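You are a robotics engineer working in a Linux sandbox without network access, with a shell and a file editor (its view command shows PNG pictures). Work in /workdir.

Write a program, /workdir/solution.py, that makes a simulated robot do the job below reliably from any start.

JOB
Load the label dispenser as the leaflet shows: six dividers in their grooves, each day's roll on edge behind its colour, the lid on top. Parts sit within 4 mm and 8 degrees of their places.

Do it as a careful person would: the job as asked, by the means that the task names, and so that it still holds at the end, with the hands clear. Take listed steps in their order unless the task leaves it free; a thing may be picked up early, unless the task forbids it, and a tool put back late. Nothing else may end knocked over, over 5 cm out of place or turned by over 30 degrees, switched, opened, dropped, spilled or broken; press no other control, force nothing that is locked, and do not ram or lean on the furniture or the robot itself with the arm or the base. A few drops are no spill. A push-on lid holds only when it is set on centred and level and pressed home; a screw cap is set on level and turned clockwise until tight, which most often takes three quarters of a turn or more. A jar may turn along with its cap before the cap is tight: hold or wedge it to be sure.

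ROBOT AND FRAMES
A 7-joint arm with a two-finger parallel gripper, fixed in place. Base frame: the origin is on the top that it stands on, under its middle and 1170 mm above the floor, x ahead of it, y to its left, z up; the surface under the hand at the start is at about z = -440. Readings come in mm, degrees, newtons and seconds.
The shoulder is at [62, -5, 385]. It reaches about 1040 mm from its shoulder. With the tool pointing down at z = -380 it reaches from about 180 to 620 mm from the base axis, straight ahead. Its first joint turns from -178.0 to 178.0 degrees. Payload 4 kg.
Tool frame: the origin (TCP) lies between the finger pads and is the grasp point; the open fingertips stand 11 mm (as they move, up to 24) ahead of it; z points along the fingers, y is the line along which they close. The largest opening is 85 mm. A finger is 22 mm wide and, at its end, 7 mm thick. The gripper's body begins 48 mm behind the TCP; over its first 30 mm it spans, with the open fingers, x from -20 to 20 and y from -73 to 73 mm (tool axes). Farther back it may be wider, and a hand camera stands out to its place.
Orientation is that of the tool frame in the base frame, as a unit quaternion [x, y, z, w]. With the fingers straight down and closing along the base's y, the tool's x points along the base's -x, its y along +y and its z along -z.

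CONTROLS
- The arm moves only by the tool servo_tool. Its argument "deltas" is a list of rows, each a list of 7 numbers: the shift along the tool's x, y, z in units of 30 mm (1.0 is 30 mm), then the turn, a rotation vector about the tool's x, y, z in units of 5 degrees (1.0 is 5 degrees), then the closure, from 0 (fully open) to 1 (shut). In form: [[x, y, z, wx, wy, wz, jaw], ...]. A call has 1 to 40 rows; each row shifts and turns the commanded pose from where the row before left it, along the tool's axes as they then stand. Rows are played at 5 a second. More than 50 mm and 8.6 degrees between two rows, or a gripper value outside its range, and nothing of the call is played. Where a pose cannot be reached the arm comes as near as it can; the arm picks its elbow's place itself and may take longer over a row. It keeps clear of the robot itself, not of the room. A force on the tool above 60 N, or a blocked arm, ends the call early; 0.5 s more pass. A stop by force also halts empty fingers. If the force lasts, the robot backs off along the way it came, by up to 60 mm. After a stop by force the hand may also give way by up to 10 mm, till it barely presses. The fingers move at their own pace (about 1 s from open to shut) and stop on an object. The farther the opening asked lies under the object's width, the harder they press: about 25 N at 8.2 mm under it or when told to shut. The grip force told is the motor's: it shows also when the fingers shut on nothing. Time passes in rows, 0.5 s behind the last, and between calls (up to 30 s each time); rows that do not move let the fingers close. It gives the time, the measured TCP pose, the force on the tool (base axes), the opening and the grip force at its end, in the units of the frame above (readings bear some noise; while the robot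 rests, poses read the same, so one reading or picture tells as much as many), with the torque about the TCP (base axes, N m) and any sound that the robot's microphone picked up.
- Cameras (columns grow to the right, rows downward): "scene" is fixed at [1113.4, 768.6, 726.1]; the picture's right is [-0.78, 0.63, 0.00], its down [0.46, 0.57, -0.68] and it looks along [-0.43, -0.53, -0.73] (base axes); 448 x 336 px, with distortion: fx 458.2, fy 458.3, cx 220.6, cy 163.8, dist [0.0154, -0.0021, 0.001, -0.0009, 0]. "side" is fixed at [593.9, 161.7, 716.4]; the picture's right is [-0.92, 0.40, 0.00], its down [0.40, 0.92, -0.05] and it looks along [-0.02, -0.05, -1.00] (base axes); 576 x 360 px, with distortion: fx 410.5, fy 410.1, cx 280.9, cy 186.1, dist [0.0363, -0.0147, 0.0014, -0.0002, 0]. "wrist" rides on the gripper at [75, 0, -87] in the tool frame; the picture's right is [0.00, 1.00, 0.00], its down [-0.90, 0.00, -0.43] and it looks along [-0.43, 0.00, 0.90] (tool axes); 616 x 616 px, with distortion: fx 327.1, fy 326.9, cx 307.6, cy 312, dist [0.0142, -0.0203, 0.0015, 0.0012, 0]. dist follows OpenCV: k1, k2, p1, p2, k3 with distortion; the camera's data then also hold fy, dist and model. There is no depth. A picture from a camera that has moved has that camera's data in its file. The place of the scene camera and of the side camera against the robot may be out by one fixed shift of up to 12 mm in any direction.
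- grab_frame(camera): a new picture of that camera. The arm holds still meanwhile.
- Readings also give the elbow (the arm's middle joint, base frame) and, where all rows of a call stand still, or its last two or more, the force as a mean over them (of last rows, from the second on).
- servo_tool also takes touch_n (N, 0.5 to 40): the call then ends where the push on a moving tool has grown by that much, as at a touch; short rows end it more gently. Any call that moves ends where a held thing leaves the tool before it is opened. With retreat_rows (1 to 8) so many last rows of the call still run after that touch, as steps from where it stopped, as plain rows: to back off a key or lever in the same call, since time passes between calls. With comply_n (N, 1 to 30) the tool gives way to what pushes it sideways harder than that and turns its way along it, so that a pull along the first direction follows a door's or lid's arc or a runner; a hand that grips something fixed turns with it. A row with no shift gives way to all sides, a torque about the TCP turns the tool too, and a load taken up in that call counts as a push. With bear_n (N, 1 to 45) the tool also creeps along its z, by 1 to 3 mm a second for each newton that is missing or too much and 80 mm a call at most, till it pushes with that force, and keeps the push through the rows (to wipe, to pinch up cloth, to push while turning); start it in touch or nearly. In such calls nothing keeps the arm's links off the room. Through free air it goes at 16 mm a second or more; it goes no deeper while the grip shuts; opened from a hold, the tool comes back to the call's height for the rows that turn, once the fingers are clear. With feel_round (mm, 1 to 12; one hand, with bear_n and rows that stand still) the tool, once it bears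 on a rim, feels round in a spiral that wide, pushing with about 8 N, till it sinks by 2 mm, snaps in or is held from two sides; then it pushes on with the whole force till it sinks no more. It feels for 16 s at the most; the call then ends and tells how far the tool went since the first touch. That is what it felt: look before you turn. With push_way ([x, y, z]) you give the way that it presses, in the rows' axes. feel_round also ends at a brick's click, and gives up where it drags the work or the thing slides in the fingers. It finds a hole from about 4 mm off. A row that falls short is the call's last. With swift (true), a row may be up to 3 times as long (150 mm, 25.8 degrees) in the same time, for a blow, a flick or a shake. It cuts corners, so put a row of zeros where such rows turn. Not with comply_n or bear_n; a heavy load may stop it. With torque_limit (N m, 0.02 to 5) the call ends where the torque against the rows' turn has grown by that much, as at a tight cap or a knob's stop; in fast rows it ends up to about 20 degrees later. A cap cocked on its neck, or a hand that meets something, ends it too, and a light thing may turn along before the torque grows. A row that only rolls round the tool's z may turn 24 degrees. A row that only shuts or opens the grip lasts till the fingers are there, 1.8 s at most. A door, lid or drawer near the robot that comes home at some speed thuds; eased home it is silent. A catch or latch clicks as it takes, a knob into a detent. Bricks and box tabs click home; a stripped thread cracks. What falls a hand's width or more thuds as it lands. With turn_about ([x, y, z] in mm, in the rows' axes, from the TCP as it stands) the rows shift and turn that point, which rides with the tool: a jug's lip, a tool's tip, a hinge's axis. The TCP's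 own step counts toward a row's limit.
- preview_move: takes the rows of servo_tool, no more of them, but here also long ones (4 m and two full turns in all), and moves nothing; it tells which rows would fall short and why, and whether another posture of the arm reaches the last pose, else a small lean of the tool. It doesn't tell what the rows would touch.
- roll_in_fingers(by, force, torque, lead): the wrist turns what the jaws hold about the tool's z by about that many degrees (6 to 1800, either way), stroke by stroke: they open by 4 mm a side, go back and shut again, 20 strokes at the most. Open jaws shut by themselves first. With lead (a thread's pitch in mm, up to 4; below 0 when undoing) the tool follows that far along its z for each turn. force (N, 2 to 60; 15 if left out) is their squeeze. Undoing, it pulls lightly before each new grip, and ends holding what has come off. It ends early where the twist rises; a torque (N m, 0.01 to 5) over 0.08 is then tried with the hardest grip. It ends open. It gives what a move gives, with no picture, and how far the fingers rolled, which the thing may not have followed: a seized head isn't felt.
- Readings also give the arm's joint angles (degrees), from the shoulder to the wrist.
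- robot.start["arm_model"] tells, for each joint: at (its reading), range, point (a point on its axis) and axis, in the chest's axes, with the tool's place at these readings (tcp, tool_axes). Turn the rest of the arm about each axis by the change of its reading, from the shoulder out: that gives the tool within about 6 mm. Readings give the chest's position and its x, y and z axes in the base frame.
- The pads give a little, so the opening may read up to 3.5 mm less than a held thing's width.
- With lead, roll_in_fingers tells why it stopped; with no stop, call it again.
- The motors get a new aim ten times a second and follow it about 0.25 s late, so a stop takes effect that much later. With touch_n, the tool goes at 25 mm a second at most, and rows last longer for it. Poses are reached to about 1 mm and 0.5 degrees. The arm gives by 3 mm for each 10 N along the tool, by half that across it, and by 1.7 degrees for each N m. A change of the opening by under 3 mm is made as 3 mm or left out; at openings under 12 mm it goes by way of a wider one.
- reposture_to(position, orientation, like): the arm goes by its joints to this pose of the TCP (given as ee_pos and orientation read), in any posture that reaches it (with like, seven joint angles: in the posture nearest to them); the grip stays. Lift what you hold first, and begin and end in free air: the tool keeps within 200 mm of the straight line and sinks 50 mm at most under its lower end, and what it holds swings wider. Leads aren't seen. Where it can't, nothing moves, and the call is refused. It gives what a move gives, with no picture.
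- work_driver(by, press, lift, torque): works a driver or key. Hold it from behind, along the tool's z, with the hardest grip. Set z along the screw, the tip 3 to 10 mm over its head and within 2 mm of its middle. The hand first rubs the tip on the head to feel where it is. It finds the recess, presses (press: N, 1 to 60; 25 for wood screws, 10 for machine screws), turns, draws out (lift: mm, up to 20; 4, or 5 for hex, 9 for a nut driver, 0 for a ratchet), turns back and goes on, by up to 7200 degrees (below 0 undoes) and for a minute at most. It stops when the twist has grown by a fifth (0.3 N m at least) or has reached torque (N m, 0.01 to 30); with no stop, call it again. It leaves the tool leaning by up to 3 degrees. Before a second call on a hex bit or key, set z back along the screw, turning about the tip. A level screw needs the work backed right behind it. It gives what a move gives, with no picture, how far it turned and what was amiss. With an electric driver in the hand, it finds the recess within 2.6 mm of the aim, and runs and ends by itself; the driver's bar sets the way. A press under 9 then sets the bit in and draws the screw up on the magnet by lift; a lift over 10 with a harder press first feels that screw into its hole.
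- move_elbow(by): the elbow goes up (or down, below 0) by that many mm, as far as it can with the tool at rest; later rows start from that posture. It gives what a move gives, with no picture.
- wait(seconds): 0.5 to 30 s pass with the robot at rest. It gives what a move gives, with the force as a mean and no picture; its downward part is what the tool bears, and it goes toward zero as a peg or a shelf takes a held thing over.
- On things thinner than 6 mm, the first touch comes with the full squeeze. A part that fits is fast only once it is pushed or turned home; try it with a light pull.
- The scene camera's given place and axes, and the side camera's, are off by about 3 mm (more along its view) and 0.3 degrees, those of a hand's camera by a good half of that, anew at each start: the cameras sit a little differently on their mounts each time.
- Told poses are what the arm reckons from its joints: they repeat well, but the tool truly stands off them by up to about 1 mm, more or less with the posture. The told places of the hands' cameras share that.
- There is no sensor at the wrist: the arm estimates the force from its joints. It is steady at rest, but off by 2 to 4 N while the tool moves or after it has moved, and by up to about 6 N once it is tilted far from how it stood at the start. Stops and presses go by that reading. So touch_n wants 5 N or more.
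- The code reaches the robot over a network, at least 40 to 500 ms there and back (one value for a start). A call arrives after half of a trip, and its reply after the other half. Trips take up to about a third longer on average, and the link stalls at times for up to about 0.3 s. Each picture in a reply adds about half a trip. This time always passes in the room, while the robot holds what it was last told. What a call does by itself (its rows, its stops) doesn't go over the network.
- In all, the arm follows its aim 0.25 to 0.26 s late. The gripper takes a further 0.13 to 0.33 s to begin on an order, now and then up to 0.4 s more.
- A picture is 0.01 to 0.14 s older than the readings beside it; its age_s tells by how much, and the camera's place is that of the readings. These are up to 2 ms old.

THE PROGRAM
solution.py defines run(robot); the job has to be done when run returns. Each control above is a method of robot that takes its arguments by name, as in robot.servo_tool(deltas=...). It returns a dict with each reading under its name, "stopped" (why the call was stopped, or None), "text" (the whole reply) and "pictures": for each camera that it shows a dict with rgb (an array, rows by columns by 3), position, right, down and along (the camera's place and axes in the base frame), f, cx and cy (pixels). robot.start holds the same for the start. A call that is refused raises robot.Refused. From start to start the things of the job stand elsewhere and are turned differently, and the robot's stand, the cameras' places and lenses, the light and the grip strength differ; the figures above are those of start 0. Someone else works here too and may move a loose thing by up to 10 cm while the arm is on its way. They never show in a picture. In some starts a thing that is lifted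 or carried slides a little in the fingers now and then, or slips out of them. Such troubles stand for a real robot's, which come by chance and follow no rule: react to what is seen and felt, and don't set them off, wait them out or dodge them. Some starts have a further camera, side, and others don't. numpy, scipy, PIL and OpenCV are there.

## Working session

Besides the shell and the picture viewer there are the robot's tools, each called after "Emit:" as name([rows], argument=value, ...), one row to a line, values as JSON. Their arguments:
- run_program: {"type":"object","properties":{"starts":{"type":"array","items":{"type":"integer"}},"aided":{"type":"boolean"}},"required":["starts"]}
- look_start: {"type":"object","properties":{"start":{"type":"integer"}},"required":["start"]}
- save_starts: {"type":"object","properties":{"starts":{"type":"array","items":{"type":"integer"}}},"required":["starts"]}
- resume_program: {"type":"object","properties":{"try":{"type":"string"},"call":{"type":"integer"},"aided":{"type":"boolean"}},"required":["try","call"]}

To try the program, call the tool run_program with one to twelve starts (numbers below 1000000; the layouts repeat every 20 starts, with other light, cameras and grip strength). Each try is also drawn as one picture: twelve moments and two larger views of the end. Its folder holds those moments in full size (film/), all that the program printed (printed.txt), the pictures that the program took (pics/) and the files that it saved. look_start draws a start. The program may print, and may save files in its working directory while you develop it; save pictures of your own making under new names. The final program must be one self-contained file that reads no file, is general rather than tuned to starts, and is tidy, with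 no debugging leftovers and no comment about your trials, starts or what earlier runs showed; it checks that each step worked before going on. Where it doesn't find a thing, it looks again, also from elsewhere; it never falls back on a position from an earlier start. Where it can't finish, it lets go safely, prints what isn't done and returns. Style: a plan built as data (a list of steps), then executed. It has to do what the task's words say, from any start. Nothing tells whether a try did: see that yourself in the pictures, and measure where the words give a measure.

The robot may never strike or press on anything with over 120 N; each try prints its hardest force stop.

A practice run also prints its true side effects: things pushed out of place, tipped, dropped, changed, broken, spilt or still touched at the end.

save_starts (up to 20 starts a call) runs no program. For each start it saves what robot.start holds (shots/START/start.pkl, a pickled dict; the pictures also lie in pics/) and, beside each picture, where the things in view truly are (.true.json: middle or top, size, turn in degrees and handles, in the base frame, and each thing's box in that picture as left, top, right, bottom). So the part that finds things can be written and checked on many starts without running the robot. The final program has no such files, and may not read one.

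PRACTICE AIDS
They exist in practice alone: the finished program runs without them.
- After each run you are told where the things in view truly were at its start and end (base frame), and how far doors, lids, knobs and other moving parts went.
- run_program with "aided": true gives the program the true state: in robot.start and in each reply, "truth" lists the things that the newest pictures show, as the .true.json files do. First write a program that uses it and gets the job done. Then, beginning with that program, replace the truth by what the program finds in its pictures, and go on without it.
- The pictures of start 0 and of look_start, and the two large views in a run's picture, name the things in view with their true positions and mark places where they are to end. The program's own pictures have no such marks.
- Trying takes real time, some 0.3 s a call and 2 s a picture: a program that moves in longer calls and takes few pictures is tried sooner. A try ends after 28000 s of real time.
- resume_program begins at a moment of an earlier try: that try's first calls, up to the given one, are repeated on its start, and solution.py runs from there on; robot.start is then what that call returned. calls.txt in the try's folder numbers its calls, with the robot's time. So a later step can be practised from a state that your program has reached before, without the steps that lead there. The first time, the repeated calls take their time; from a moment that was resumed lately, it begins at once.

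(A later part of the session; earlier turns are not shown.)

Emit:
run_program(starts=[160,161,162,163,165,166,167,168,169,170,171,172], aided=false)

```text
start 160: the program ran to its end; ended at 780 s after 395 calls; force stops 0; side effects: none; picture: runs/037_start160/film.png
truly, at the start (base frame, mm): label dispenser middle [612.0, 56.0, -405.0], turned 75.0 degrees; divider middle [450.0, 219.0, -404.0], turned 82.0 degrees; divider middle [455.0, 252.0, -404.0], turned 82.0 degrees; divider middle [459.0, 284.0, -404.0], turned 82.0 degrees; divider middle [464.0, 317.0, -404.0], turned 82.0 degrees; divider middle [468.0, 350.0, -404.0], turned 82.0 degrees; divider middle [473.0, 382.0, -404.0], turned 82.0 degrees; monday label roll middle [540.0, -125.0, -406.0], turned 5.0 degrees; tuesday label roll middle [549.0, -237.0, -406.0], turned 5.0 degrees; wednesday label roll middle [455.0, -161.0, -406.0], turned 5.0 degrees; thursday label roll middle [635.0, -202.0, -406.0], turned 5.0 degrees; friday label roll middle [545.0, -181.0, -406.0], turned 5.0 degrees; saturday label roll middle [459.0, -216.0, -406.0], turned 5.0 degrees; sunday label roll middle [630.0, -146.0, -406.0], turned 5.0 degrees; dispenser lid middle [462.0, 58.0, -422.0], turned 89.0 degrees
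truly, at the end (base frame, mm): label dispenser middle [611.0, 57.0, -405.0], turned 75.0 degrees; divider middle [590.0, -21.0, -405.0], turned 75.0 degrees; divider middle [599.0, 10.0, -405.0], turned 75.0 degrees; divider middle [606.0, 41.0, -405.0], turned 75.0 degrees; divider middle [616.0, 72.0, -405.0], turned 75.0 degrees; divider middle [624.0, 103.0, -405.0], turned 75.0 degrees; divider middle [632.0, 134.0, -405.0], turned 75.0 degrees; monday label roll middle [586.0, -36.0, -407.0], turned -15.0 degrees; tuesday label roll middle [594.0, -5.0, -407.0], turned -15.0 degrees; wednesday label roll middle [602.0, 25.0, -407.0], turned -15.0 degrees; thursday label roll middle [611.0, 57.0, -407.0], turned -15.0 degrees; friday label roll middle [619.0, 87.0, -407.0], turned 165.0 degrees; saturday label roll middle [628.0, 118.0, -407.0], turned 165.0 degrees; sunday label roll middle [636.0, 149.0, -408.0], turned 165.0 degrees; dispenser lid middle [611.0, 57.0, -362.0], turned 75.0 degrees; roll cradle middle [544.0, -181.0, -435.0], turned 95.0 degrees
truly, parts that move: syrup pump slides from 0 (shut) to 35 (open) mm: -0 at the start, -0 to -0 on the way, -0 at the end
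The dispenser is loaded and its lid is on.

start 161: the program ran to its end; ended at 788 s after 389 calls; force stops 0; side effects: none; picture: runs/037_start161/film.png
truly, at the start (base frame, mm): label dispenser middle [327.0, -36.0, 35.0], turned -141.0 degrees; divider middle [186.0, -219.0, 36.0], turned -168.0 degrees; divider middle [154.0, -226.0, 36.0], turned -168.0 degrees; divider middle [122.0, -233.0, 36.0], turned -168.0 degrees; divider middle [90.0, -240.0, 36.0], turned -168.0 degrees; divider middle [57.0, -247.0, 36.0], turned -168.0 degrees; divider middle [25.0, -254.0, 36.0], turned -168.0 degrees; monday label roll middle [494.0, 50.0, 34.0], turned 137.0 degrees; tuesday label roll middle [570.0, 132.0, 34.0], turned 137.0 degrees; wednesday label roll middle [578.0, 11.0, 34.0], turned 137.0 degrees; thursday label roll middle [486.0, 171.0, 34.0], turned 137.0 degrees; friday label roll middle [532.0, 91.0, 34.0], turned 137.0 degrees; saturday label roll middle [615.0, 52.0, 34.0], turned 137.0 degrees; sunday label roll middle [448.0, 130.0, 34.0], turned 137.0 degrees; dispenser lid middle [396.0, -144.0, 18.0], turned -134.0 degrees; leaflet middle [543.0, -252.0, 133.0], turned -135.0 degrees
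truly, at the end (base frame, mm): label dispenser middle [328.0, -37.0, 35.0], turned -141.0 degrees; divider middle [390.0, 14.0, 35.0], turned -141.0 degrees; divider middle [365.0, -6.0, 35.0], turned -141.0 degrees; divider middle [341.0, -27.0, 35.0], turned -141.0 degrees; divider middle [316.0, -47.0, 35.0], turned -141.0 degrees; divider middle [291.0, -67.0, 35.0], turned -141.0 degrees; divider middle [267.0, -88.0, 35.0], turned -141.0 degrees; monday label roll middle [402.0, 24.0, 32.0], turned 129.0 degrees; tuesday label roll middle [377.0, 4.0, 33.0], turned 129.0 degrees; wednesday label roll middle [352.0, -16.0, 33.0], turned -51.0 degrees; thursday label roll middle [328.0, -37.0, 33.0], turned 130.0 degrees; friday label roll middle [303.0, -57.0, 33.0], turned -51.0 degrees; saturday label roll middle [279.0, -77.0, 33.0], turned 129.0 degrees; sunday label roll middle [254.0, -97.0, 33.0], turned -51.0 degrees; dispenser lid middle [329.0, -37.0, 78.0], turned -141.0 degrees; roll cradle middle [532.0, 91.0, 5.0], turned -133.0 degrees
The dispenser is loaded and its lid is on.

start 162: the program ran to its end; ended at 683 s after 378 calls; force stops 0; side effects: none; picture: runs/037_start162/film.png
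truly, at the start (base frame, mm): label dispenser middle [623.0, 63.0, -405.0], turned 92.0 degrees; divider middle [588.0, 259.0, -404.0], turned 126.0 degrees; divider middle [569.0, 286.0, -404.0], turned 126.0 degrees; divider middle [550.0, 313.0, -404.0], turned 126.0 degrees; divider middle [530.0, 340.0, -404.0], turned 126.0 degrees; divider middle [511.0, 366.0, -404.0], turned 126.0 degrees; divider middle [492.0, 393.0, -404.0], turned 126.0 degrees; monday label roll middle [524.0, -107.0, -406.0], turned 2.0 degrees; tuesday label roll middle [527.0, -219.0, -406.0], turned 2.0 degrees; wednesday label roll middle [437.0, -137.0, -406.0], turned 2.0 degrees; thursday label roll middle [614.0, -188.0, -406.0], turned 2.0 degrees; friday label roll middle [526.0, -163.0, -406.0], turned 2.0 degrees; saturday label roll middle [438.0, -193.0, -406.0], turned 2.0 degrees; sunday label roll middle [613.0, -132.0, -406.0], turned 2.0 degrees; dispenser lid middle [478.0, 78.0, -422.0], turned 94.0 degrees
truly, at the end (base frame, mm): label dispenser middle [622.0, 63.0, -405.0], turned 93.0 degrees; divider middle [627.0, -17.0, -405.0], turned 92.0 degrees; divider middle [625.0, 15.0, -405.0], turned 93.0 degrees; divider middle [623.0, 47.0, -405.0], turned 93.0 degrees; divider middle [621.0, 79.0, -405.0], turned 93.0 degrees; divider middle [621.0, 111.0, -405.0], turned 92.0 degrees; divider middle [618.0, 143.0, -405.0], turned 93.0 degrees; monday label roll middle [627.0, -32.0, -407.0], turned 2.0 degrees; tuesday label roll middle [625.0, 0.0, -408.0], turned 3.0 degrees; wednesday label roll middle [624.0, 31.0, -407.0], turned 3.0 degrees; thursday label roll middle [622.0, 64.0, -408.0], turned 2.0 degrees; friday label roll middle [621.0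, 95.0, -407.0], turned 2.0 degrees; saturday label roll middle [619.0, 128.0, -407.0], turned 2.0 degrees; sunday label roll middle [618.0, 157.0, -407.0], turned 3.0 degrees; dispenser lid middle [622.0, 64.0, -362.0], turned 93.0 degrees; roll cradle middle [526.0, -163.0, -435.0], turned 92.0 degrees
The dispenser is loaded and its lid is on.

start 163: the program ran to its end; ended at 824 s after 395 calls; force stops 0; side effects: none; picture: runs/037_start163/film.png
truly, at the start (base frame, mm): label dispenser middle [599.0, 49.0, -405.0], turned 109.0 degrees; divider middle [533.0, 225.0, -404.0], turned 115.0 degrees; divider middle [518.0, 255.0, -404.0], turned 115.0 degrees; divider middle [504.0, 285.0, -404.0], turned 115.0 degrees; divider middle [490.0, 314.0, -404.0], turned 115.0 degrees; divider middle [476.0, 344.0, -404.0], turned 115.0 degrees; divider middle [462.0, 374.0, -404.0], turned 115.0 degrees; monday label roll middle [559.0, -134.0, -406.0], turned -1.0 degrees; tuesday label roll middle [557.0, -246.0, -406.0], turned -1.0 degrees; wednesday label roll middle [470.0, -161.0, -406.0], turned -1.0 degrees; thursday label roll middle [645.0, -219.0, -406.0], turned -1.0 degrees; friday label roll middle [558.0, -190.0, -406.0], turned -1.0 degrees; saturday label roll middle [469.0, -217.0, -406.0], turned -1.0 degrees; sunday label roll middle [646.0, -163.0, -406.0], turned -1.0 degrees; dispenser lid middle [461.0, 60.0, -422.0], turned 90.0 degrees
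truly, at the end (base frame, mm): label dispenser middle [598.0, 48.0, -405.0], turned 110.0 degrees; divider middle [626.0, -27.0, -405.0], turned 110.0 degrees; divider middle [615.0, 3.0, -405.0], turned 110.0 degrees; divider middle [605.0, 33.0, -405.0], turned 110.0 degrees; divider middle [593.0, 63.0, -405.0], turned 110.0 degrees; divider middle [582.0, 93.0, -405.0], turned 110.0 degrees; divider middle [572.0, 124.0, -405.0], turned 110.0 degrees; monday label roll middle [631.0, -42.0, -408.0], turned 20.0 degrees; tuesday label roll middle [620.0, -12.0, -407.0], turned 20.0 degrees; wednesday label roll middle [609.0, 19.0, -407.0], turned 20.0 degrees; thursday label roll middle [598.0, 49.0, -407.0], turned 20.0 degrees; friday label roll middle [588.0, 78.0, -408.0], turned 20.0 degrees; saturday label roll middle [577.0, 108.0, -408.0], turned 20.0 degrees; sunday label roll middle [567.0, 137.0, -407.0], turned 19.0 degrees; dispenser lid middle [599.0, 48.0, -362.0], turned 110.0 degrees; roll cradle middle [558.0, -190.0, -435.0], turned 89.0 degrees
The dispenser is loaded and its lid is on.

start 165: the program ran to its end; ended at 1243 s after 573 calls; force stops 0; side effects: none; picture: runs/037_start165/film.png
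truly, at the start (base frame, mm): label dispenser middle [597.0, 56.0, -405.0], turned 94.0 degrees; divider middle [517.0, 240.0, -404.0], turned 74.0 degrees; divider middle [525.0, 271.0, -404.0], turned 74.0 degrees; divider middle [534.0, 303.0, -404.0], turned 74.0 degrees; divider middle [543.0, 335.0, -404.0], turned 74.0 degrees; divider middle [552.0, 367.0, -404.0], turned 74.0 degrees; divider middle [561.0, 399.0, -404.0], turned 74.0 degrees; monday label roll middle [547.0, -125.0, -406.0], turned -3.0 degrees; tuesday label roll middle [541.0, -236.0, -406.0], turned -3.0 degrees; wednesday label roll middle [458.0, -148.0, -406.0], turned -3.0 degrees; thursday label roll middle [631.0, -213.0, -406.0], turned -3.0 degrees; friday label roll middle [544.0, -180.0, -406.0], turned -3.0 degrees; saturday label roll middle [455.0, -204.0, -406.0], turned -3.0 degrees; sunday label roll middle [634.0, -157.0, -406.0], turned -3.0 degrees; dispenser lid middle [477.0, 52.0, -422.0], turned 91.0 degrees; syrup pump middle [5.0, 410.0, 15.0], slid to -0.0 (shut 0.0, open 35.0)
truly, at the end (base frame, mm): label dispenser middle [597.0, 57.0, -405.0], turned 94.0 degrees; divider middle [603.0, -23.0, -405.0], turned 94.0 degrees; divider middle [600.0, 9.0, -405.0], turned 94.0 degrees; divider middle [599.0, 41.0, -405.0], turned 94.0 degrees; divider middle [596.0, 72.0, -405.0], turned 94.0 degrees; divider middle [594.0, 105.0, -405.0], turned 94.0 degrees; divider middle [591.0, 137.0, -405.0], turned 94.0 degrees; monday label roll middle [603.0, -40.0, -408.0], turned 4.0 degrees; tuesday label roll middle [601.0, -6.0, -407.0], turned 4.0 degrees; wednesday label roll middle [599.0, 25.0, -407.0], turned 4.0 degrees; thursday label roll middle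 [597.0, 57.0, -407.0], turned 4.0 degrees; friday label roll middle [595.0, 88.0, -407.0], turned 4.0 degrees; saturday label roll middle [593.0, 119.0, -407.0], turned 3.0 degrees; sunday label roll middle [590.0, 151.0, -407.0], turned 4.0 degrees; dispenser lid middle [598.0, 57.0, -362.0], turned 94.0 degrees; roll cradle middle [545.0, -180.0, -435.0], turned 87.0 degrees
truly, parts that move: syrup pump slides from 0 (shut) to 35 (open) mm: -0 at the start, -0 to -0 on the way, -0 at the end
Trying to stand divider 6 in its groove: the divider does not go in
The dispenser is loaded and its lid is on.

start 166: the program ran to its end; ended at 824 s after 418 calls; force stops 0; side effects: none; picture: runs/037_start166/film.png
truly, at the start (base frame, mm): label dispenser middle [609.0, 66.0, -405.0], turned 92.0 degrees; divider middle [499.0, 262.0, -404.0], turned 75.0 degrees; divider middle [508.0, 294.0, -404.0], turned 75.0 degrees; divider middle [516.0, 326.0, -404.0], turned 75.0 degrees; divider middle [525.0, 358.0, -404.0], turned 75.0 degrees; divider middle [534.0, 389.0, -404.0], turned 75.0 degrees; divider middle [543.0, 421.0, -404.0], turned 75.0 degrees; monday label roll middle [560.0, -104.0, -406.0], turned 2.0 degrees; tuesday label roll middle [565.0, -215.0, -406.0], turned 2.0 degrees; wednesday label roll middle [474.0, -135.0, -406.0], turned 2.0 degrees; thursday label roll middle [652.0, -184.0, -406.0], turned 2.0 degrees; friday label roll middle [563.0, -160.0, -406.0], turned 2.0 degrees; saturday label roll middle [476.0, -191.0, -406.0], turned 2.0 degrees; sunday label roll middle [649.0, -128.0, -406.0], turned 2.0 degrees; dispenser lid middle [468.0, 84.0, -422.0], turned 91.0 degrees
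truly, at the end (base frame, mm): label dispenser middle [608.0, 67.0, -405.0], turned 92.0 degrees; divider middle [611.0, -13.0, -405.0], turned 92.0 degrees; divider middle [611.0, 19.0, -405.0], turned 92.0 degrees; divider middle [609.0, 51.0, -405.0], turned 92.0 degrees; divider middle [608.0, 83.0, -405.0], turned 92.0 degrees; divider middle [606.0, 114.0, -405.0], turned 92.0 degrees; divider middle [605.0, 146.0, -405.0], turned 92.0 degrees; monday label roll middle [612.0, -30.0, -407.0], turned 2.0 degrees; tuesday label roll middle [611.0, 3.0, -407.0], turned 3.0 degrees; wednesday label roll middle [610.0, 35.0, -407.0], turned -178.0 degrees; thursday label roll middle [609.0, 66.0, -407.0], turned -178.0 degrees; friday label roll middle [607.0, 98.0, -407.0], turned 2.0 degrees; saturday label roll middle [605.0, 130.0, -407.0], turned 2.0 degrees; sunday label roll middle [605.0, 160.0, -407.0], turned -178.0 degrees; dispenser lid middle [608.0, 67.0, -362.0], turned 92.0 degrees; roll cradle middle [563.0, -160.0, -435.0], turned 92.0 degrees
The dispenser is loaded and its lid is on.

start 167: the program ran to its end; ended at 806 s after 422 calls; force stops 0; side effects: none; picture: runs/037_start167/film.png
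truly, at the start (base frame, mm): label dispenser middle [260.0, -195.0, 35.0], turned -87.0 degrees; divider middle [252.0, -393.0, 36.0], turned -107.0 degrees; divider middle [242.0, -424.0, 36.0], turned -107.0 degrees; divider middle [232.0, -456.0, 36.0], turned -107.0 degrees; divider middle [223.0, -487.0, 36.0], turned -107.0 degrees; divider middle [213.0, -519.0, 36.0], turned -107.0 degrees; divider middle [203.0, -551.0, 36.0], turned -107.0 degrees; monday label roll middle [298.0, -9.0, 34.0], turned 177.0 degrees; tuesday label roll middle [303.0, 103.0, 34.0], turned 177.0 degrees; wednesday label roll middle [387.0, 15.0, 34.0], turned 177.0 degrees; thursday label roll middle [214.0, 79.0, 34.0], turned 177.0 degrees; friday label roll middle [300.0, 47.0, 34.0], turned 177.0 degrees; saturday label roll middle [390.0, 71.0, 34.0], turned 177.0 degrees; sunday label roll middle [211.0, 23.0, 34.0], turned 177.0 degrees; dispenser lid middle [389.0, -210.0, 18.0], turned -90.0 degrees; divider holder middle [227.0, -472.0, 9.0], turned -107.0 degrees
truly, at the end (base frame, mm): label dispenser middle [265.0, -193.0, 35.0], turned -86.0 degrees; divider middle [259.0, -113.0, 35.0], turned -86.0 degrees; divider middle [262.0, -145.0, 35.0], turned -86.0 degrees; divider middle [264.0, -177.0, 35.0], turned -86.0 degrees; divider middle [266.0, -209.0, 35.0], turned -86.0 degrees; divider middle [268.0, -241.0, 35.0], turned -86.0 degrees; divider middle [270.0, -273.0, 35.0], turned -86.0 degrees; monday label roll middle [258.0, -99.0, 33.0], turned -176.0 degrees; tuesday label roll middle [260.0, -130.0, 33.0], turned 4.0 degrees; wednesday label roll middle [263.0, -161.0, 33.0], turned -176.0 degrees; thursday label roll middle [265.0,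 -194.0, 33.0], turned 4.0 degrees; friday label roll middle [267.0, -225.0, 33.0], turned 4.0 degrees; saturday label roll middle [270.0, -258.0, 33.0], turned -176.0 degrees; sunday label roll middle [272.0, -290.0, 32.0], turned 4.0 degrees; dispenser lid middle [265.0, -193.0, 78.0], turned -86.0 degrees; roll cradle middle [300.0, 47.0, 5.0], turned -93.0 degrees
The dispenser is loaded and its lid is on.

start 168: the program ran to its end; ended at 799 s after 398 calls; force stops 0; side effects: none; picture: runs/037_start168/film.png
truly, at the start (base frame, mm): label dispenser middle [625.0, 67.0, -405.0], turned 100.0 degrees; divider middle [533.0, 243.0, -404.0], turned 81.0 degrees; divider middle [539.0, 275.0, -404.0], turned 81.0 degrees; divider middle [544.0, 308.0, -404.0], turned 81.0 degrees; divider middle [549.0, 341.0, -404.0], turned 81.0 degrees; divider middle [555.0, 373.0, -404.0], turned 81.0 degrees; divider middle [560.0, 406.0, -404.0], turned 81.0 degrees; monday label roll middle [555.0, -126.0, -406.0], turned 9.0 degrees; tuesday label roll middle [572.0, -237.0, -406.0], turned 9.0 degrees; wednesday label roll middle [472.0, -167.0, -406.0], turned 9.0 degrees; thursday label roll middle [654.0, -196.0, -406.0], turned 9.0 degrees; friday label roll middle [563.0, -182.0, -406.0], turned 9.0 degrees; saturday label roll middle [480.0, -222.0, -406.0], turned 9.0 degrees; sunday label roll middle [646.0, -141.0, -406.0], turned 9.0 degrees; dispenser lid middle [474.0, 67.0, -422.0], turned 85.0 degrees
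truly, at the end (base frame, mm): label dispenser middle [625.0, 67.0, -405.0], turned 100.0 degrees; divider middle [639.0, -12.0, -405.0], turned 100.0 degrees; divider middle [633.0, 20.0, -405.0], turned 100.0 degrees; divider middle [628.0, 52.0, -405.0], turned 100.0 degrees; divider middle [622.0, 83.0, -405.0], turned 100.0 degrees; divider middle [616.0, 115.0, -405.0], turned 100.0 degrees; divider middle [611.0, 146.0, -405.0], turned 100.0 degrees; monday label roll middle [641.0, -27.0, -407.0], turned 10.0 degrees; tuesday label roll middle [636.0, 4.0, -407.0], turned 10.0 degrees; wednesday label roll middle [630.0, 36.0, -407.0], turned 10.0 degrees; thursday label roll middle [624.0, 67.0, -407.0], turned -170.0 degrees; friday label roll middle [619.0, 98.0, -407.0], turned 10.0 degrees; saturday label roll middle [613.0, 130.0, -408.0], turned 10.0 degrees; sunday label roll middle [608.0, 160.0, -407.0], turned 10.0 degrees; dispenser lid middle [625.0, 67.0, -362.0], turned 100.0 degrees; roll cradle middle [563.0, -181.0, -435.0], turned 99.0 degrees
The dispenser is loaded and its lid is on.

start 169: the program ran to its end; ended at 816 s after 380 calls; force stops 0; side effects: none; picture: runs/037_start169/film.png
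truly, at the start (base frame, mm): label dispenser middle [593.0, 62.0, -405.0], turned 79.0 degrees; divider middle [552.0, 252.0, -404.0], turned 116.0 degrees; divider middle [537.0, 281.0, -404.0], turned 116.0 degrees; divider middle [523.0, 311.0, -404.0], turned 116.0 degrees; divider middle [508.0, 340.0, -404.0], turned 116.0 degrees; divider middle [494.0, 370.0, -404.0], turned 116.0 degrees; divider middle [479.0, 400.0, -404.0], turned 116.0 degrees; monday label roll middle [542.0, -127.0, -406.0], turned 3.0 degrees; tuesday label roll middle [548.0, -238.0, -406.0], turned 3.0 degrees; wednesday label roll middle [456.0, -160.0, -406.0], turned 3.0 degrees; thursday label roll middle [635.0, -205.0, -406.0], turned 3.0 degrees; friday label roll middle [545.0, -183.0, -406.0], turned 3.0 degrees; saturday label roll middle [459.0, -216.0, -406.0], turned 3.0 degrees; sunday label roll middle [631.0, -149.0, -406.0], turned 3.0 degrees; dispenser lid middle [461.0, 60.0, -422.0], turned 90.0 degrees; syrup pump middle [5.0, 410.0, 15.0], slid to -0.0 (shut 0.0, open 35.0)
truly, at the end (base frame, mm): label dispenser middle [593.0, 62.0, -405.0], turned 79.0 degrees; divider middle [578.0, -17.0, -405.0], turned 79.0 degrees; divider middle [585.0, 15.0, -405.0], turned 79.0 degrees; divider middle [591.0, 47.0, -405.0], turned 79.0 degrees; divider middle [596.0, 78.0, -405.0], turned 79.0 degrees; divider middle [602.0, 110.0, -405.0], turned 79.0 degrees; divider middle [608.0, 141.0, -405.0], turned 79.0 degrees; monday label roll middle [575.0, -32.0, -408.0], turned -10.0 degrees; tuesday label roll middle [581.0, 0.0, -408.0], turned -11.0 degrees; wednesday label roll middle [587.0, 31.0, -408.0], turned -11.0 degrees; thursday label roll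 middle [593.0, 63.0, -407.0], turned -11.0 degrees; friday label roll middle [599.0, 94.0, -407.0], turned -11.0 degrees; saturday label roll middle [604.0, 125.0, -407.0], turned -11.0 degrees; sunday label roll middle [611.0, 158.0, -408.0], turned -10.0 degrees; dispenser lid middle [593.0, 63.0, -362.0], turned 79.0 degrees; roll cradle middle [545.0, -183.0, -435.0], turned 93.0 degrees
truly, parts that move: syrup pump slides from 0 (shut) to 35 (open) mm: -0 at the start, -0 to -0 on the way, -0 at the end
The dispenser is loaded and its lid is on.

start 170: the program ran to its end; ended at 772 s after 402 calls; force stops 0; side effects: none; picture: runs/037_start170/film.png
truly, at the start (base frame, mm): label dispenser middle [227.0, -226.0, 35.0], turned -87.0 degrees; divider middle [168.0, -399.0, 36.0], turned -76.0 degrees; divider middle [175.0, -431.0, 36.0], turned -76.0 degrees; divider middle [183.0, -463.0, 36.0], turned -76.0 degrees; divider middle [191.0, -495.0, 36.0], turned -76.0 degrees; divider middle [199.0, -527.0, 36.0], turned -76.0 degrees; divider middle [207.0, -559.0, 36.0], turned -76.0 degrees; monday label roll middle [320.0, -54.0, 34.0], turned 180.0 degrees; tuesday label roll middle [320.0, 58.0, 34.0], turned 180.0 degrees; wednesday label roll middle [408.0, -26.0, 34.0], turned 180.0 degrees; thursday label roll middle [232.0, 30.0, 34.0], turned 180.0 degrees; friday label roll middle [320.0, 2.0, 34.0], turned 180.0 degrees; saturday label roll middle [408.0, 30.0, 34.0], turned 180.0 degrees; sunday label roll middle [232.0, -26.0, 34.0], turned 180.0 degrees; dispenser lid middle [357.0, -314.0, 18.0], turned -81.0 degrees; divider holder middle [187.0, -479.0, 9.0], turned -76.0 degrees
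truly, at the end (base frame, mm): label dispenser middle [231.0, -226.0, 35.0], turned -86.0 degrees; divider middle [225.0, -146.0, 35.0], turned -86.0 degrees; divider middle [228.0, -178.0, 35.0], turned -86.0 degrees; divider middle [230.0, -210.0, 35.0], turned -86.0 degrees; divider middle [232.0, -242.0, 35.0], turned -86.0 degrees; divider middle [235.0, -274.0, 35.0], turned -86.0 degrees; divider middle [236.0, -306.0, 35.0], turned -86.0 degrees; monday label roll middle [225.0, -131.0, 33.0], turned -176.0 degrees; tuesday label roll middle [226.0, -162.0, 33.0], turned -176.0 degrees; wednesday label roll middle [229.0, -194.0, 33.0], turned -176.0 degrees; thursday label roll middle [231.0, -226.0, 33.0], turned 4.0 degrees; friday label roll middle [233.0, -258.0, 33.0], turned 4.0 degrees; saturday label roll middle [235.0, -290.0, 33.0], turned -176.0 degrees; sunday label roll middle [237.0, -322.0, 33.0], turned -177.0 degrees; dispenser lid middle [231.0, -226.0, 78.0], turned -86.0 degrees; roll cradle middle [320.0, 2.0, 5.0], turned -90.0 degrees
The dispenser is loaded and its lid is on.

start 171: the program ran to its end; ended at 738 s after 406 calls; force stops 0; side effects: none; picture: runs/037_start171/film.png
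truly, at the start (base frame, mm): label dispenser middle [253.0, -215.0, 35.0], turned -96.0 degrees; divider middle [154.0, -363.0, 36.0], turned -87.0 degrees; divider middle [156.0, -396.0, 36.0], turned -87.0 degrees; divider middle [158.0, -429.0, 36.0], turned -87.0 degrees; divider middle [159.0, -462.0, 36.0], turned -87.0 degrees; divider middle [161.0, -495.0, 36.0], turned -87.0 degrees; divider middle [163.0, -528.0, 36.0], turned -87.0 degrees; monday label roll middle [307.0, -29.0, 34.0], turned 179.0 degrees; tuesday label roll middle [309.0, 83.0, 34.0], turned 179.0 degrees; wednesday label roll middle [396.0, -2.0, 34.0], turned 179.0 degrees; thursday label roll middle [221.0, 56.0, 34.0], turned 179.0 degrees; friday label roll middle [308.0, 27.0, 34.0], turned 179.0 degrees; saturday label roll middle [397.0, 54.0, 34.0], turned 179.0 degrees; sunday label roll middle [220.0, 0.0, 34.0], turned 179.0 degrees; dispenser lid middle [395.0, -289.0, 18.0], turned -88.0 degrees; divider holder middle [159.0, -446.0, 9.0], turned -87.0 degrees
truly, at the end (base frame, mm): label dispenser middle [253.0, -215.0, 35.0], turned -96.0 degrees; divider middle [262.0, -135.0, 35.0], turned -96.0 degrees; divider middle [258.0, -167.0, 35.0], turned -96.0 degrees; divider middle [255.0, -199.0, 35.0], turned -96.0 degrees; divider middle [252.0, -231.0, 35.0], turned -96.0 degrees; divider middle [249.0, -263.0, 35.0], turned -96.0 degrees; divider middle [245.0, -294.0, 35.0], turned -96.0 degrees; monday label roll middle [263.0, -121.0, 33.0], turned 174.0 degrees; tuesday label roll middle [260.0, -151.0, 33.0], turned 174.0 degrees; wednesday label roll middle [257.0, -183.0, 33.0], turned 174.0 degrees; thursday label roll middle [253.0, -216.0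, 33.0], turned -6.0 degrees; friday label roll middle [250.0, -246.0, 33.0], turned 174.0 degrees; saturday label roll middle [247.0, -280.0, 33.0], turned 174.0 degrees; sunday label roll middle [243.0, -312.0, 32.0], turned -6.0 degrees; dispenser lid middle [254.0, -216.0, 78.0], turned -96.0 degrees; roll cradle middle [308.0, 27.0, 5.0], turned -91.0 degrees
The dispenser is loaded and its lid is on.

start 172: the program ran to its end; ended at 780 s after 421 calls; force stops 0; side effects: none; picture: runs/037_start172/film.png
truly, at the start (base frame, mm): label dispenser middle [259.0, -193.0, 35.0], turned -89.0 degrees; divider middle [188.0, -388.0, 36.0], turned -90.0 degrees; divider middle [188.0, -421.0, 36.0], turned -90.0 degrees; divider middle [188.0, -454.0, 36.0], turned -90.0 degrees; divider middle [188.0, -487.0, 36.0], turned -90.0 degrees; divider middle [188.0, -520.0, 36.0], turned -90.0 degrees; divider middle [188.0, -553.0, 36.0], turned -90.0 degrees; monday label roll middle [265.0, -7.0, 34.0], turned 178.0 degrees; tuesday label roll middle [269.0, 105.0, 34.0], turned 178.0 degrees; wednesday label roll middle [354.0, 18.0, 34.0], turned 178.0 degrees; thursday label roll middle [180.0, 80.0, 34.0], turned 178.0 degrees; friday label roll middle [267.0, 49.0, 34.0], turned 178.0 degrees; saturday label roll middle [356.0, 74.0, 34.0], turned 178.0 degrees; sunday label roll middle [178.0, 24.0, 34.0], turned 178.0 degrees; dispenser lid middle [372.0, -270.0, 18.0], turned -90.0 degrees; leaflet middle [557.0, -194.0, 133.0], turned -87.0 degrees
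truly, at the end (base frame, mm): label dispenser middle [264.0, -193.0, 35.0], turned -89.0 degrees; divider middle [262.0, -112.0, 35.0], turned -89.0 degrees; divider middle [264.0, -144.0, 35.0], turned -89.0 degrees; divider middle [263.0, -176.0, 35.0], turned -89.0 degrees; divider middle [264.0, -208.0, 35.0], turned -89.0 degrees; divider middle [265.0, -240.0, 35.0], turned -89.0 degrees; divider middle [266.0, -273.0, 35.0], turned -88.0 degrees; monday label roll middle [262.0, -98.0, 33.0], turned 1.0 degrees; tuesday label roll middle [262.0, -129.0, 33.0], turned 1.0 degrees; wednesday label roll middle [263.0, -161.0, 33.0], turned 1.0 degrees; thursday label roll middle [264.0, -193.0, 33.0], turned 1.0 degrees; friday label roll middle [264.0, -226.0, 33.0], turned 1.0 degrees; saturday label roll middle [265.0, -257.0, 33.0], turned 1.0 degrees; sunday label roll middle [266.0, -290.0, 33.0], turned 0.0 degrees; dispenser lid middle [264.0, -193.0, 78.0], turned -89.0 degrees; roll cradle middle [267.0, 49.0, 5.0], turned -92.0 degrees
The dispenser is loaded and its lid is on.
```

```bash
cd /workdir && cat ck.py; python ck.py 037; ls runs/037_start165 runs/037_start165/pics | head -40; wc runs/037_start165/calls.txt
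```

```text
from lg import *
for d in sorted(glob.glob('runs/'+sys.argv[1]+'*')):
    L=raw(d); print(d); T=None
    for e in L:
        if e[0]!='note':
            T=e[3].get('truth') or T; continue
        a=e[2]
        if a[0] in('TILT','TROUBLE'): print('  ',e[1],*a)
        if a[0]=='located': print('  ',e[1],'located',fmt(a[2]))
        if a[0]=='check':
            s=''
            if T:
                key=[k for k in T[0] if isinstance(T[0][k],list) and len(T[0][k])==3 and k!='size'][0]
                t=min([t for t in T if a[1].split()[-1] in t['name'].split()[-1:]] or T,key=lambda t:np.linalg.norm(np.array(t[key])-a[5][:3,3]))
                s=f"true tilt {t.get('tilt')} dz {t[key][2]-a[5][2,3]:.1f}"
            print('  ',e[1],'check',a[1],fmt(a[3]),np.round(a[4],2),s)
runs/037_start165:
calls.txt
film
film.png
pics
printed.txt
solution.py

runs/037_start165/pics:
000_scene.json
000_scene.png
000_side.json
000_side.png
000_wrist.json
000_wrist.png
001_scene.json
001_scene.png
007_wrist.json
007_wrist.png
013_wrist.json
013_wrist.png
019_wrist.json
019_wrist.png
025_wrist.json
025_wrist.png
030_wrist.json
030_wrist.png
035_wrist.json
035_wrist.png
040_wrist.json
040_wrist.png
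043_wrist.json
043_wrist.png
055_wrist.json
055_wrist.png
059_wrist.json
059_wrist.png
067_wrist.json
067_wrist.png
069_wrist.json
  568  2272 13071 runs/037_start165/calls.txtTraceback (most recent call last):
  File "/workdir/ck.py", line 3, in <module>
    L=raw(d); print(d); T=None
  File "/workdir/lg.py", line 10, in raw
    def raw(d): return pickle.load(open(d+'/log.pkl','rb'))
                                   ~~~~^^^^^^^^^^^^^^^^^^^
FileNotFoundError: [Errno 2] No such file or directory: 'runs/037_start160/log.pkl'
```

View /workdir/runs/037_start165/film.png

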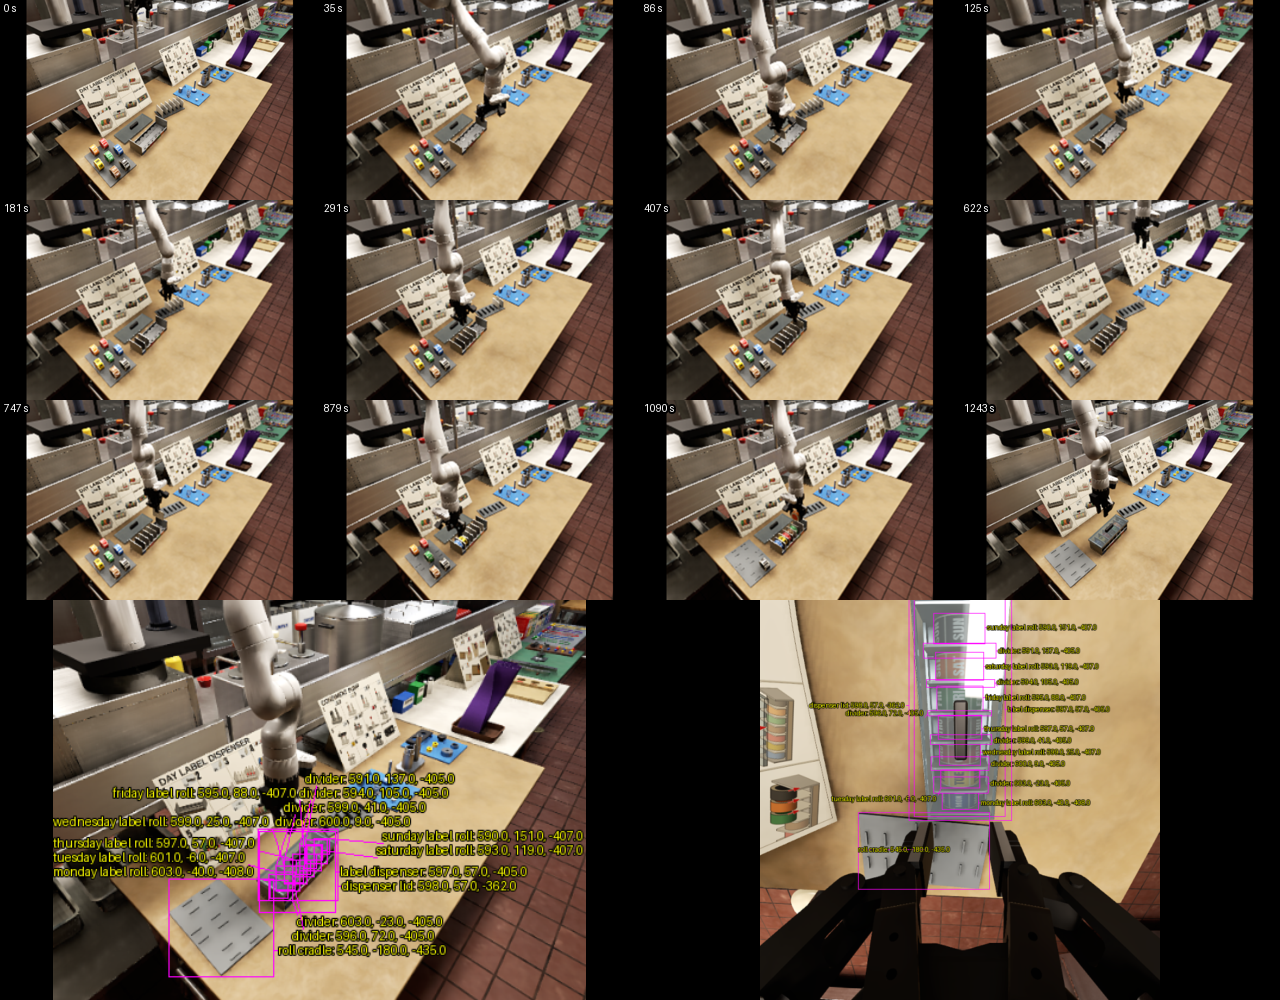

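```bash
cd /workdir && cat > meas037.py <<'P'
import numpy as np
E={
160:([611,57,75],[(590,-21,-405,75),(599,10,-405,75),(606,41,-405,75),(616,72,-405,75),(624,103,-405,75),(632,134,-405,75)],[(586,-36,-407,-15),(594,-5,-407,-15),(602,25,-407,-15),(611,57,-407,-15),(619,87,-407,165),(628,118,-407,165),(636,149,-408,165)],(611,57,-362,75),-405),
161:([328,-37,-141],[(390,14,35,-141),(365,-6,35,-141),(341,-27,35,-141),(316,-47,35,-141),(291,-67,35,-141),(267,-88,35,-141)],[(402,24,32,129),(377,4,33,129),(352,-16,33,-51),(328,-37,33,130),(303,-57,33,-51),(279,-77,33,129),(254,-97,33,-51)],(329,-37,78,-141),35),
162:([622,63,93],[(627,-17,-405,92),(625,15,-405,93),(623,47,-405,93),(621,79,-405,93),(621,111,-405,92),(618,143,-405,93)],[(627,-32,-407,2),(625,0,-408,3),(624,31,-407,3),(622,64,-408,2),(621,95,-407,2),(619,128,-407,2),(618,157,-407,3)],(622,64,-362,93),-405),
163:([598,48,110],[(626,-27,-405,110),(615,3,-405,110),(605,33,-405,110),(593,63,-405,110),(582,93,-405,110),(572,124,-405,110)],[(631,-42,-408,20),(620,-12,-407,20),(609,19,-407,20),(598,49,-407,20),(588,78,-408,20),(577,108,-408,20),(567,137,-407,19)],(599,48,-362,110),-405),
165:([597,57,94],[(603,-23,-405,94),(600,9,-405,94),(599,41,-405,94),(596,72,-405,94),(594,105,-405,94),(591,137,-405,94)],[(603,-40,-408,4),(601,-6,-407,4),(599,25,-407,4),(597,57,-407,4),(595,88,-407,4),(593,119,-407,3),(590,151,-407,4)],(598,57,-362,94),-405),
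166:([608,67,92],[(611,-13,-405,92),(611,19,-405,92),(609,51,-405,92),(608,83,-405,92),(606,114,-405,92),(605,146,-405,92)],[(612,-30,-407,2),(611,3,-407,3),(610,35,-407,-178),(609,66,-407,-178),(607,98,-407,2),(605,130,-407,2),(605,160,-407,-178)],(608,67,-362,92),-405),
167:([265,-193,-86],[(259,-113,35,-86),(262,-145,35,-86),(264,-177,35,-86),(266,-209,35,-86),(268,-241,35,-86),(270,-273,35,-86)],[(258,-99,33,-176),(260,-130,33,4),(263,-161,33,-176),(265,-194,33,4),(267,-225,33,4),(270,-258,33,-176),(272,-290,32,4)],(265,-193,78,-86),35),
168:([625,67,100],[(639,-12,-405,100),(633,20,-405,100),(628,52,-405,100),(622,83,-405,100),(616,115,-405,100),(611,146,-405,100)],[(641,-27,-407,10),(636,4,-407,10),(630,36,-407,10),(624,67,-407,-170),(619,98,-407,10),(613,130,-408,10),(608,160,-407,10)],(625,67,-362,100),-405),
169:([593,62,79],[(578,-17,-405,79),(585,15,-405,79),(591,47,-405,79),(596,78,-405,79),(602,110,-405,79),(608,141,-405,79)],[(575,-32,-408,-10),(581,0,-408,-11),(587,31,-408,-11),(593,63,-407,-11),(599,94,-407,-11),(604,125,-407,-11),(611,158,-408,-10)],(593,63,-362,79),-405),
170:([231,-226,-86],[(225,-146,35,-86),(228,-178,35,-86),(230,-210,35,-86),(232,-242,35,-86),(235,-274,35,-86),(236,-306,35,-86)],[(225,-131,33,-176),(226,-162,33,-176),(229,-194,33,-176),(231,-226,33,4),(233,-258,33,4),(235,-290,33,-176),(237,-322,33,-177)],(231,-226,78,-86),35),
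171:([253,-215,-96],[(262,-135,35,-96),(258,-167,35,-96),(255,-199,35,-96),(252,-231,35,-96),(249,-263,35,-96),(245,-294,35,-96)],[(263,-121,33,174),(260,-151,33,174),(257,-183,33,174),(253,-216,33,-6),(250,-246,33,174),(247,-280,33,174),(243,-312,32,-6)],(254,-216,78,-96),35),
172:([264,-193,-89],[(262,-112,35,-89),(264,-144,35,-89),(263,-176,35,-89),(264,-208,35,-89),(265,-240,35,-89),(266,-273,35,-88)],[(262,-98,33,1),(262,-129,33,1),(263,-161,33,1),(264,-193,33,1),(264,-226,33,1),(265,-257,33,1),(266,-290,33,0)],(264,-193,78,-89),35),
}
w=lambda a,p:(a+p/2)%p-p/2
for s,(d,dv,ro,lid,z) in E.items():
    u=np.array([np.cos(np.radians(d[2])),np.sin(np.radians(d[2])),0]); c=np.array([d[0],d[1],z])
    a=[np.linalg.norm(np.array(p[:3])-c-32*(k-2.5)*u) for k,p in enumerate(dv)]
    b=[np.linalg.norm(np.array(p[:3])-c-32*(k-3)*u+[0,0,2.5]) for k,p in enumerate(ro)]
    l=np.linalg.norm(np.array(lid[:3])-c-[0,0,43])
    ang=max([abs(w(p[3]-d[2],180)) for p in dv+[lid]]+[abs(w(p[3]-d[2]-90,180)) for p in ro])
    print(s,'div %.1f roll %.1f lid %.1f ang %.0f'%(max(a),max(b),l,ang))
P
python meas037.py; sed -n 150,330p runs/037_start165/calls.txt | paste - - - - | cut -c1-200
```

```text
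160 div 1.0 roll 1.4 lid 0.0 ang 0
161 div 1.3 roll 1.3 lid 1.0 ang 1
162 div 1.5 roll 2.2 lid 1.0 ang 1
163 div 1.6 roll 2.3 lid 1.0 ang 1
165 div 1.0 roll 2.0 lid 1.0 ang 1
166 div 1.3 roll 3.0 lid 0.0 ang 1
167 div 0.6 roll 1.9 lid 0.0 ang 0
168 div 1.0 roll 1.7 lid 0.0 ang 0
169 div 1.3 roll 1.9 lid 1.0 ang 1
170 div 0.7 roll 1.1 lid 0.0 ang 1
171 div 1.1 roll 1.6 lid 1.4 ang 0
172 div 1.3 roll 1.3 lid 0.0 ang 1
150 314.4 s servo_tool	151 319.2 s servo_tool	152 321.2 s servo_tool	153 323.3 s servo_tool
154 325.3 s servo_tool	155 328.7 s servo_tool	156 332.2 s servo_tool	157 332.5 s grab_frame
158 335.5 s servo_tool	159 337.4 s servo_tool	160 337.7 s grab_frame	161 340.3 s servo_tool
162 342.7 s servo_tool	163 344.4 s servo_tool	164 346.6 s servo_tool	165 349.5 s servo_tool
166 349.8 s grab_frame	167 353.6 s servo_tool	168 354.0 s grab_frame	169 356.8 s servo_tool
170 365.3 s reposture_to	171 368.5 s servo_tool	172 373.9 s reposture_to	173 375.1 s servo_tool
174 375.5 s grab_frame	175 378.2 s servo_tool	176 378.5 s grab_frame	177 380.6 s servo_tool
178 384.4 s servo_tool	179 386.2 s servo_tool	180 388.3 s servo_tool	181 390.4 s servo_tool
182 393.8 s servo_tool	183 397.0 s servo_tool	184 397.5 s grab_frame	185 400.4 s servo_tool
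186 402.3 s servo_tool	187 402.6 s grab_frame	188 405.2 s servo_tool	189 406.8 s servo_tool
190 408.6 s servo_tool	191 409.9 s servo_tool	192 410.2 s grab_frame	193 412.7 s servo_tool
194 414.6 s servo_tool	195 416.4 s servo_tool	196 417.6 s servo_tool	197 418.0 s grab_frame
198 420.5 s servo_tool	199 423.0 s servo_tool	200 424.9 s servo_tool	201 426.1 s servo_tool
202 426.4 s grab_frame	203 429.1 s servo_tool	204 431.0 s servo_tool	205 432.8 s servo_tool
206 434.1 s servo_tool	207 434.5 s grab_frame	208 437.1 s servo_tool	209 439.6 s servo_tool
210 441.4 s servo_tool	211 443.0 s servo_tool	212 443.4 s grab_frame	213 445.9 s servo_tool
214 448.4 s servo_tool	215 450.2 s servo_tool	216 451.5 s servo_tool	217 451.8 s grab_frame
218 454.3 s servo_tool	219 456.2 s servo_tool	220 458.1 s servo_tool	221 459.4 s servo_tool
222 459.7 s grab_frame	223 462.2 s servo_tool	224 464.1 s servo_tool	225 465.9 s servo_tool
226 467.2 s servo_tool	227 467.5 s grab_frame	228 470.2 s servo_tool	229 472.7 s servo_tool
230 474.5 s servo_tool	231 475.8 s servo_tool	232 476.1 s grab_frame	233 478.8 s servo_tool
234 480.6 s servo_tool	235 482.5 s servo_tool	236 483.7 s servo_tool	237 484.1 s grab_frame
238 486.6 s servo_tool	239 489.2 s servo_tool	240 491.0 s servo_tool	241 492.2 s servo_tool
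242 492.6 s grab_frame	243 495.1 s servo_tool	244 496.8 s servo_tool	245 498.7 s servo_tool
246 499.9 s servo_tool	247 500.3 s grab_frame	248 502.8 s servo_tool	249 505.4 s servo_tool
250 507.2 s servo_tool	251 508.4 s servo_tool	252 508.8 s grab_frame	253 511.3 s servo_tool
254 513.1 s servo_tool	255 515.0 s servo_tool	256 516.2 s servo_tool	257 516.6 s grab_frame
258 519.2 s servo_tool	259 521.5 s servo_tool	260 523.4 s servo_tool	261 524.6 s servo_tool
262 525.0 s grab_frame	263 527.6 s servo_tool	264 529.5 s servo_tool	265 531.3 s servo_tool
266 532.6 s servo_tool	267 532.9 s grab_frame	268 535.5 s servo_tool	269 537.8 s servo_tool
270 539.6 s servo_tool	271 540.9 s servo_tool	272 541.2 s grab_frame	273 543.9 s servo_tool
274 545.8 s servo_tool	275 547.8 s servo_tool	276 549.0 s servo_tool	277 549.3 s grab_frame
278 552.0 s servo_tool	279 553.5 s servo_tool	280 555.3 s servo_tool	281 556.5 s servo_tool
282 556.9 s grab_frame	283 559.6 s servo_tool	284 561.5 s servo_tool	285 563.3 s servo_tool
286 564.6 s servo_tool	287 564.9 s grab_frame	288 567.5 s servo_tool	289 569.8 s servo_tool
290 571.6 s servo_tool	291 572.9 s servo_tool	292 573.2 s grab_frame	293 575.8 s servo_tool
294 577.3 s servo_tool	295 579.2 s servo_tool	296 580.5 s servo_tool	297 580.8 s grab_frame
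298 583.2 s servo_tool	299 585.1 s servo_tool	300 587.0 s servo_tool	301 589.0 s servo_tool
302 593.2 s servo_tool	303 600.0 s reposture_to	304 602.1 s servo_tool	305 604.1 s servo_tool
306 605.5 s servo_tool	307 607.1 s servo_tool	308 609.5 s servo_tool	309 611.4 s servo_tool
310 614.4 s servo_tool	311 622.0 s reposture_to	312 625.7 s servo_tool	313 626.9 s servo_tool
314 627.2 s grab_frame	315 628.5 s servo_tool	316 631.9 s servo_tool	317 633.1 s servo_tool
318 633.4 s grab_frame	319 634.9 s servo_tool	320 639.5 s servo_tool	321 640.8 s servo_tool
322 641.1 s grab_frame	323 642.6 s servo_tool	324 646.0 s servo_tool	325 647.2 s servo_tool
326 647.6 s grab_frame	327 653.1 s servo_tool	328 657.0 s servo_tool	329 659.4 s servo_tool
330 659.8 s grab_frame			
```

```bash
cd /workdir && python - <<'P'
import cv2,numpy as np,glob
d='runs/037_start165/pics/'
fs=sorted(glob.glob(d+'*_wrist.png'))
print([f[-13:-10] for f in fs if 130<int(f[-13:-10])<380])
ims=[]
for n in (160,176,184,187,192,297):
    im=cv2.imread(d+f'{n:03d}_wrist.png')
    if im is None: continue
    im=cv2.resize(im[100:500,108:508],(520,520),interpolation=cv2.INTER_CUBIC); cv2.putText(im,str(n),(5,25),0,0.8,(0,0,255),2); ims.append(im)
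cv2.imwrite('v165.png',np.vstack([np.hstack(ims[:3]),np.hstack(ims[3:6])]))
P
```

```text
['132', '135', '142', '144', '156', '159', '165', '171', '174', '181', '183', '194', '197', '204', '206', '213', '215', '226', '229', '235', '240', '245', '251', '256', '261', '267', '272', '278', '283', '288', '293', '299', '304', '309', '315', '320', '325', '330', '336', '341', '346', '366', '370', '374', '378'][ WARN:0@0.014] global loadsave.cpp:275 findDecoder imread_('runs/037_start165/pics/160_wrist.png'): can't open/read file: check file path/integrity
[ WARN:0@0.014] global loadsave.cpp:275 findDecoder imread_('runs/037_start165/pics/176_wrist.png'): can't open/read file: check file path/integrity
[ WARN:0@0.014] global loadsave.cpp:275 findDecoder imread_('runs/037_start165/pics/184_wrist.png'): can't open/read file: check file path/integrity
[ WARN:0@0.014] global loadsave.cpp:275 findDecoder imread_('runs/037_start165/pics/187_wrist.png'): can't open/read file: check file path/integrity
[ WARN:0@0.014] global loadsave.cpp:275 findDecoder imread_('runs/037_start165/pics/192_wrist.png'): can't open/read file: check file path/integrity
[ WARN:0@0.014] global loadsave.cpp:275 findDecoder imread_('runs/037_start165/pics/297_wrist.png'): can't open/read file: check file path/integrity
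Traceback (most recent call last):
  File "<stdin>", line 10, in <module>
ValueError: need at least one array to concatenate
```

View /workdir/v165.png

```text
The path /workdir/v165.png does not exist. Please provide a valid path.
```

```bash
cd /workdir && python - <<'P'
import cv2,numpy as np,glob
d='runs/037_start165/pics/'
ims=[]
for n in (159,174,181,183,194,299):
    im=cv2.imread(d+f'{n:03d}_wrist.png')
    im=cv2.resize(im[100:500,108:508],(520,520),interpolation=cv2.INTER_CUBIC); cv2.putText(im,str(n),(5,25),0,0.8,(0,0,255),2); ims.append(im)
cv2.imwrite('v165.png',np.vstack([np.hstack(ims[:3]),np.hstack(ims[3:6])]))
P
ls runs/037_start165/pics | grep wrist.png | tr '\n' ' '; cat runs/037_start165/pics/183_wrist.json; head -5 runs/037_start165/calls.txt
```

```text
000_wrist.png 007_wrist.png 013_wrist.png 019_wrist.png 025_wrist.png 030_wrist.png 035_wrist.png 040_wrist.png 043_wrist.png 055_wrist.png 059_wrist.png 067_wrist.png 069_wrist.png 076_wrist.png 078_wrist.png 090_wrist.png 093_wrist.png 101_wrist.png 103_wrist.png 109_wrist.png 111_wrist.png 122_wrist.png 125_wrist.png 132_wrist.png 135_wrist.png 142_wrist.png 144_wrist.png 156_wrist.png 159_wrist.png 165_wrist.png 171_wrist.png 174_wrist.png 181_wrist.png 183_wrist.png 194_wrist.png 197_wrist.png 204_wrist.png 206_wrist.png 213_wrist.png 215_wrist.png 226_wrist.png 229_wrist.png 235_wrist.png 240_wrist.png 245_wrist.png 251_wrist.png 256_wrist.png 261_wrist.png 267_wrist.png 272_wrist.png 278_wrist.png 283_wrist.png 288_wrist.png 293_wrist.png 299_wrist.png 304_wrist.png 309_wrist.png 315_wrist.png 320_wrist.png 325_wrist.png 330_wrist.png 336_wrist.png 341_wrist.png 346_wrist.png 366_wrist.png 370_wrist.png 374_wrist.png 378_wrist.png 383_wrist.png 387_wrist.png 391_wrist.png 395_wrist.png 410_wrist.png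 414_wrist.png 420_wrist.png 422_wrist.png 427_wrist.png 429_wrist.png 436_wrist.png 439_wrist.png 445_wrist.png 447_wrist.png 449_wrist.png 452_wrist.png 460_wrist.png 463_wrist.png 469_wrist.png 472_wrist.png 474_wrist.png 476_wrist.png 484_wrist.png 487_wrist.png 494_wrist.png 496_wrist.png 501_wrist.png 503_wrist.png 513_wrist.png 517_wrist.png 523_wrist.png 525_wrist.png 530_wrist.png 532_wrist.png 541_wrist.png 544_wrist.png 550_wrist.png 552_wrist.png 556_wrist.png 558_wrist.png 567_wrist.png 570_wrist.png 576_wrist.png 578_wrist.png 583_wrist.png 585_wrist.png 596_wrist.png 599_wrist.png 605_wrist.png 607_wrist.png 612_wrist.png 615_wrist.png 621_wrist.png 624_wrist.png 630_wrist.png 632_wrist.png {"position": [550.7, 334.9, -216.0], "right": [-0.2662, -0.9633, -0.0341], "down": [-0.9618, 0.2631, 0.0756], "along": [-0.0638, 0.0529, -0.9966], "f": 327.1, "cx": 307.6, "cy": 312.0, "fy": 326.9, "dist": [0.0142, -0.0203, 0.0015, 0.0012, 0], "model": "radial", "age_s": 0.121}1 0.2 s grab_frame
2 2.4 s servo_tool
3 10.6 s reposture_to
4 12.6 s servo_tool
5 13.8 s servo_tool
```

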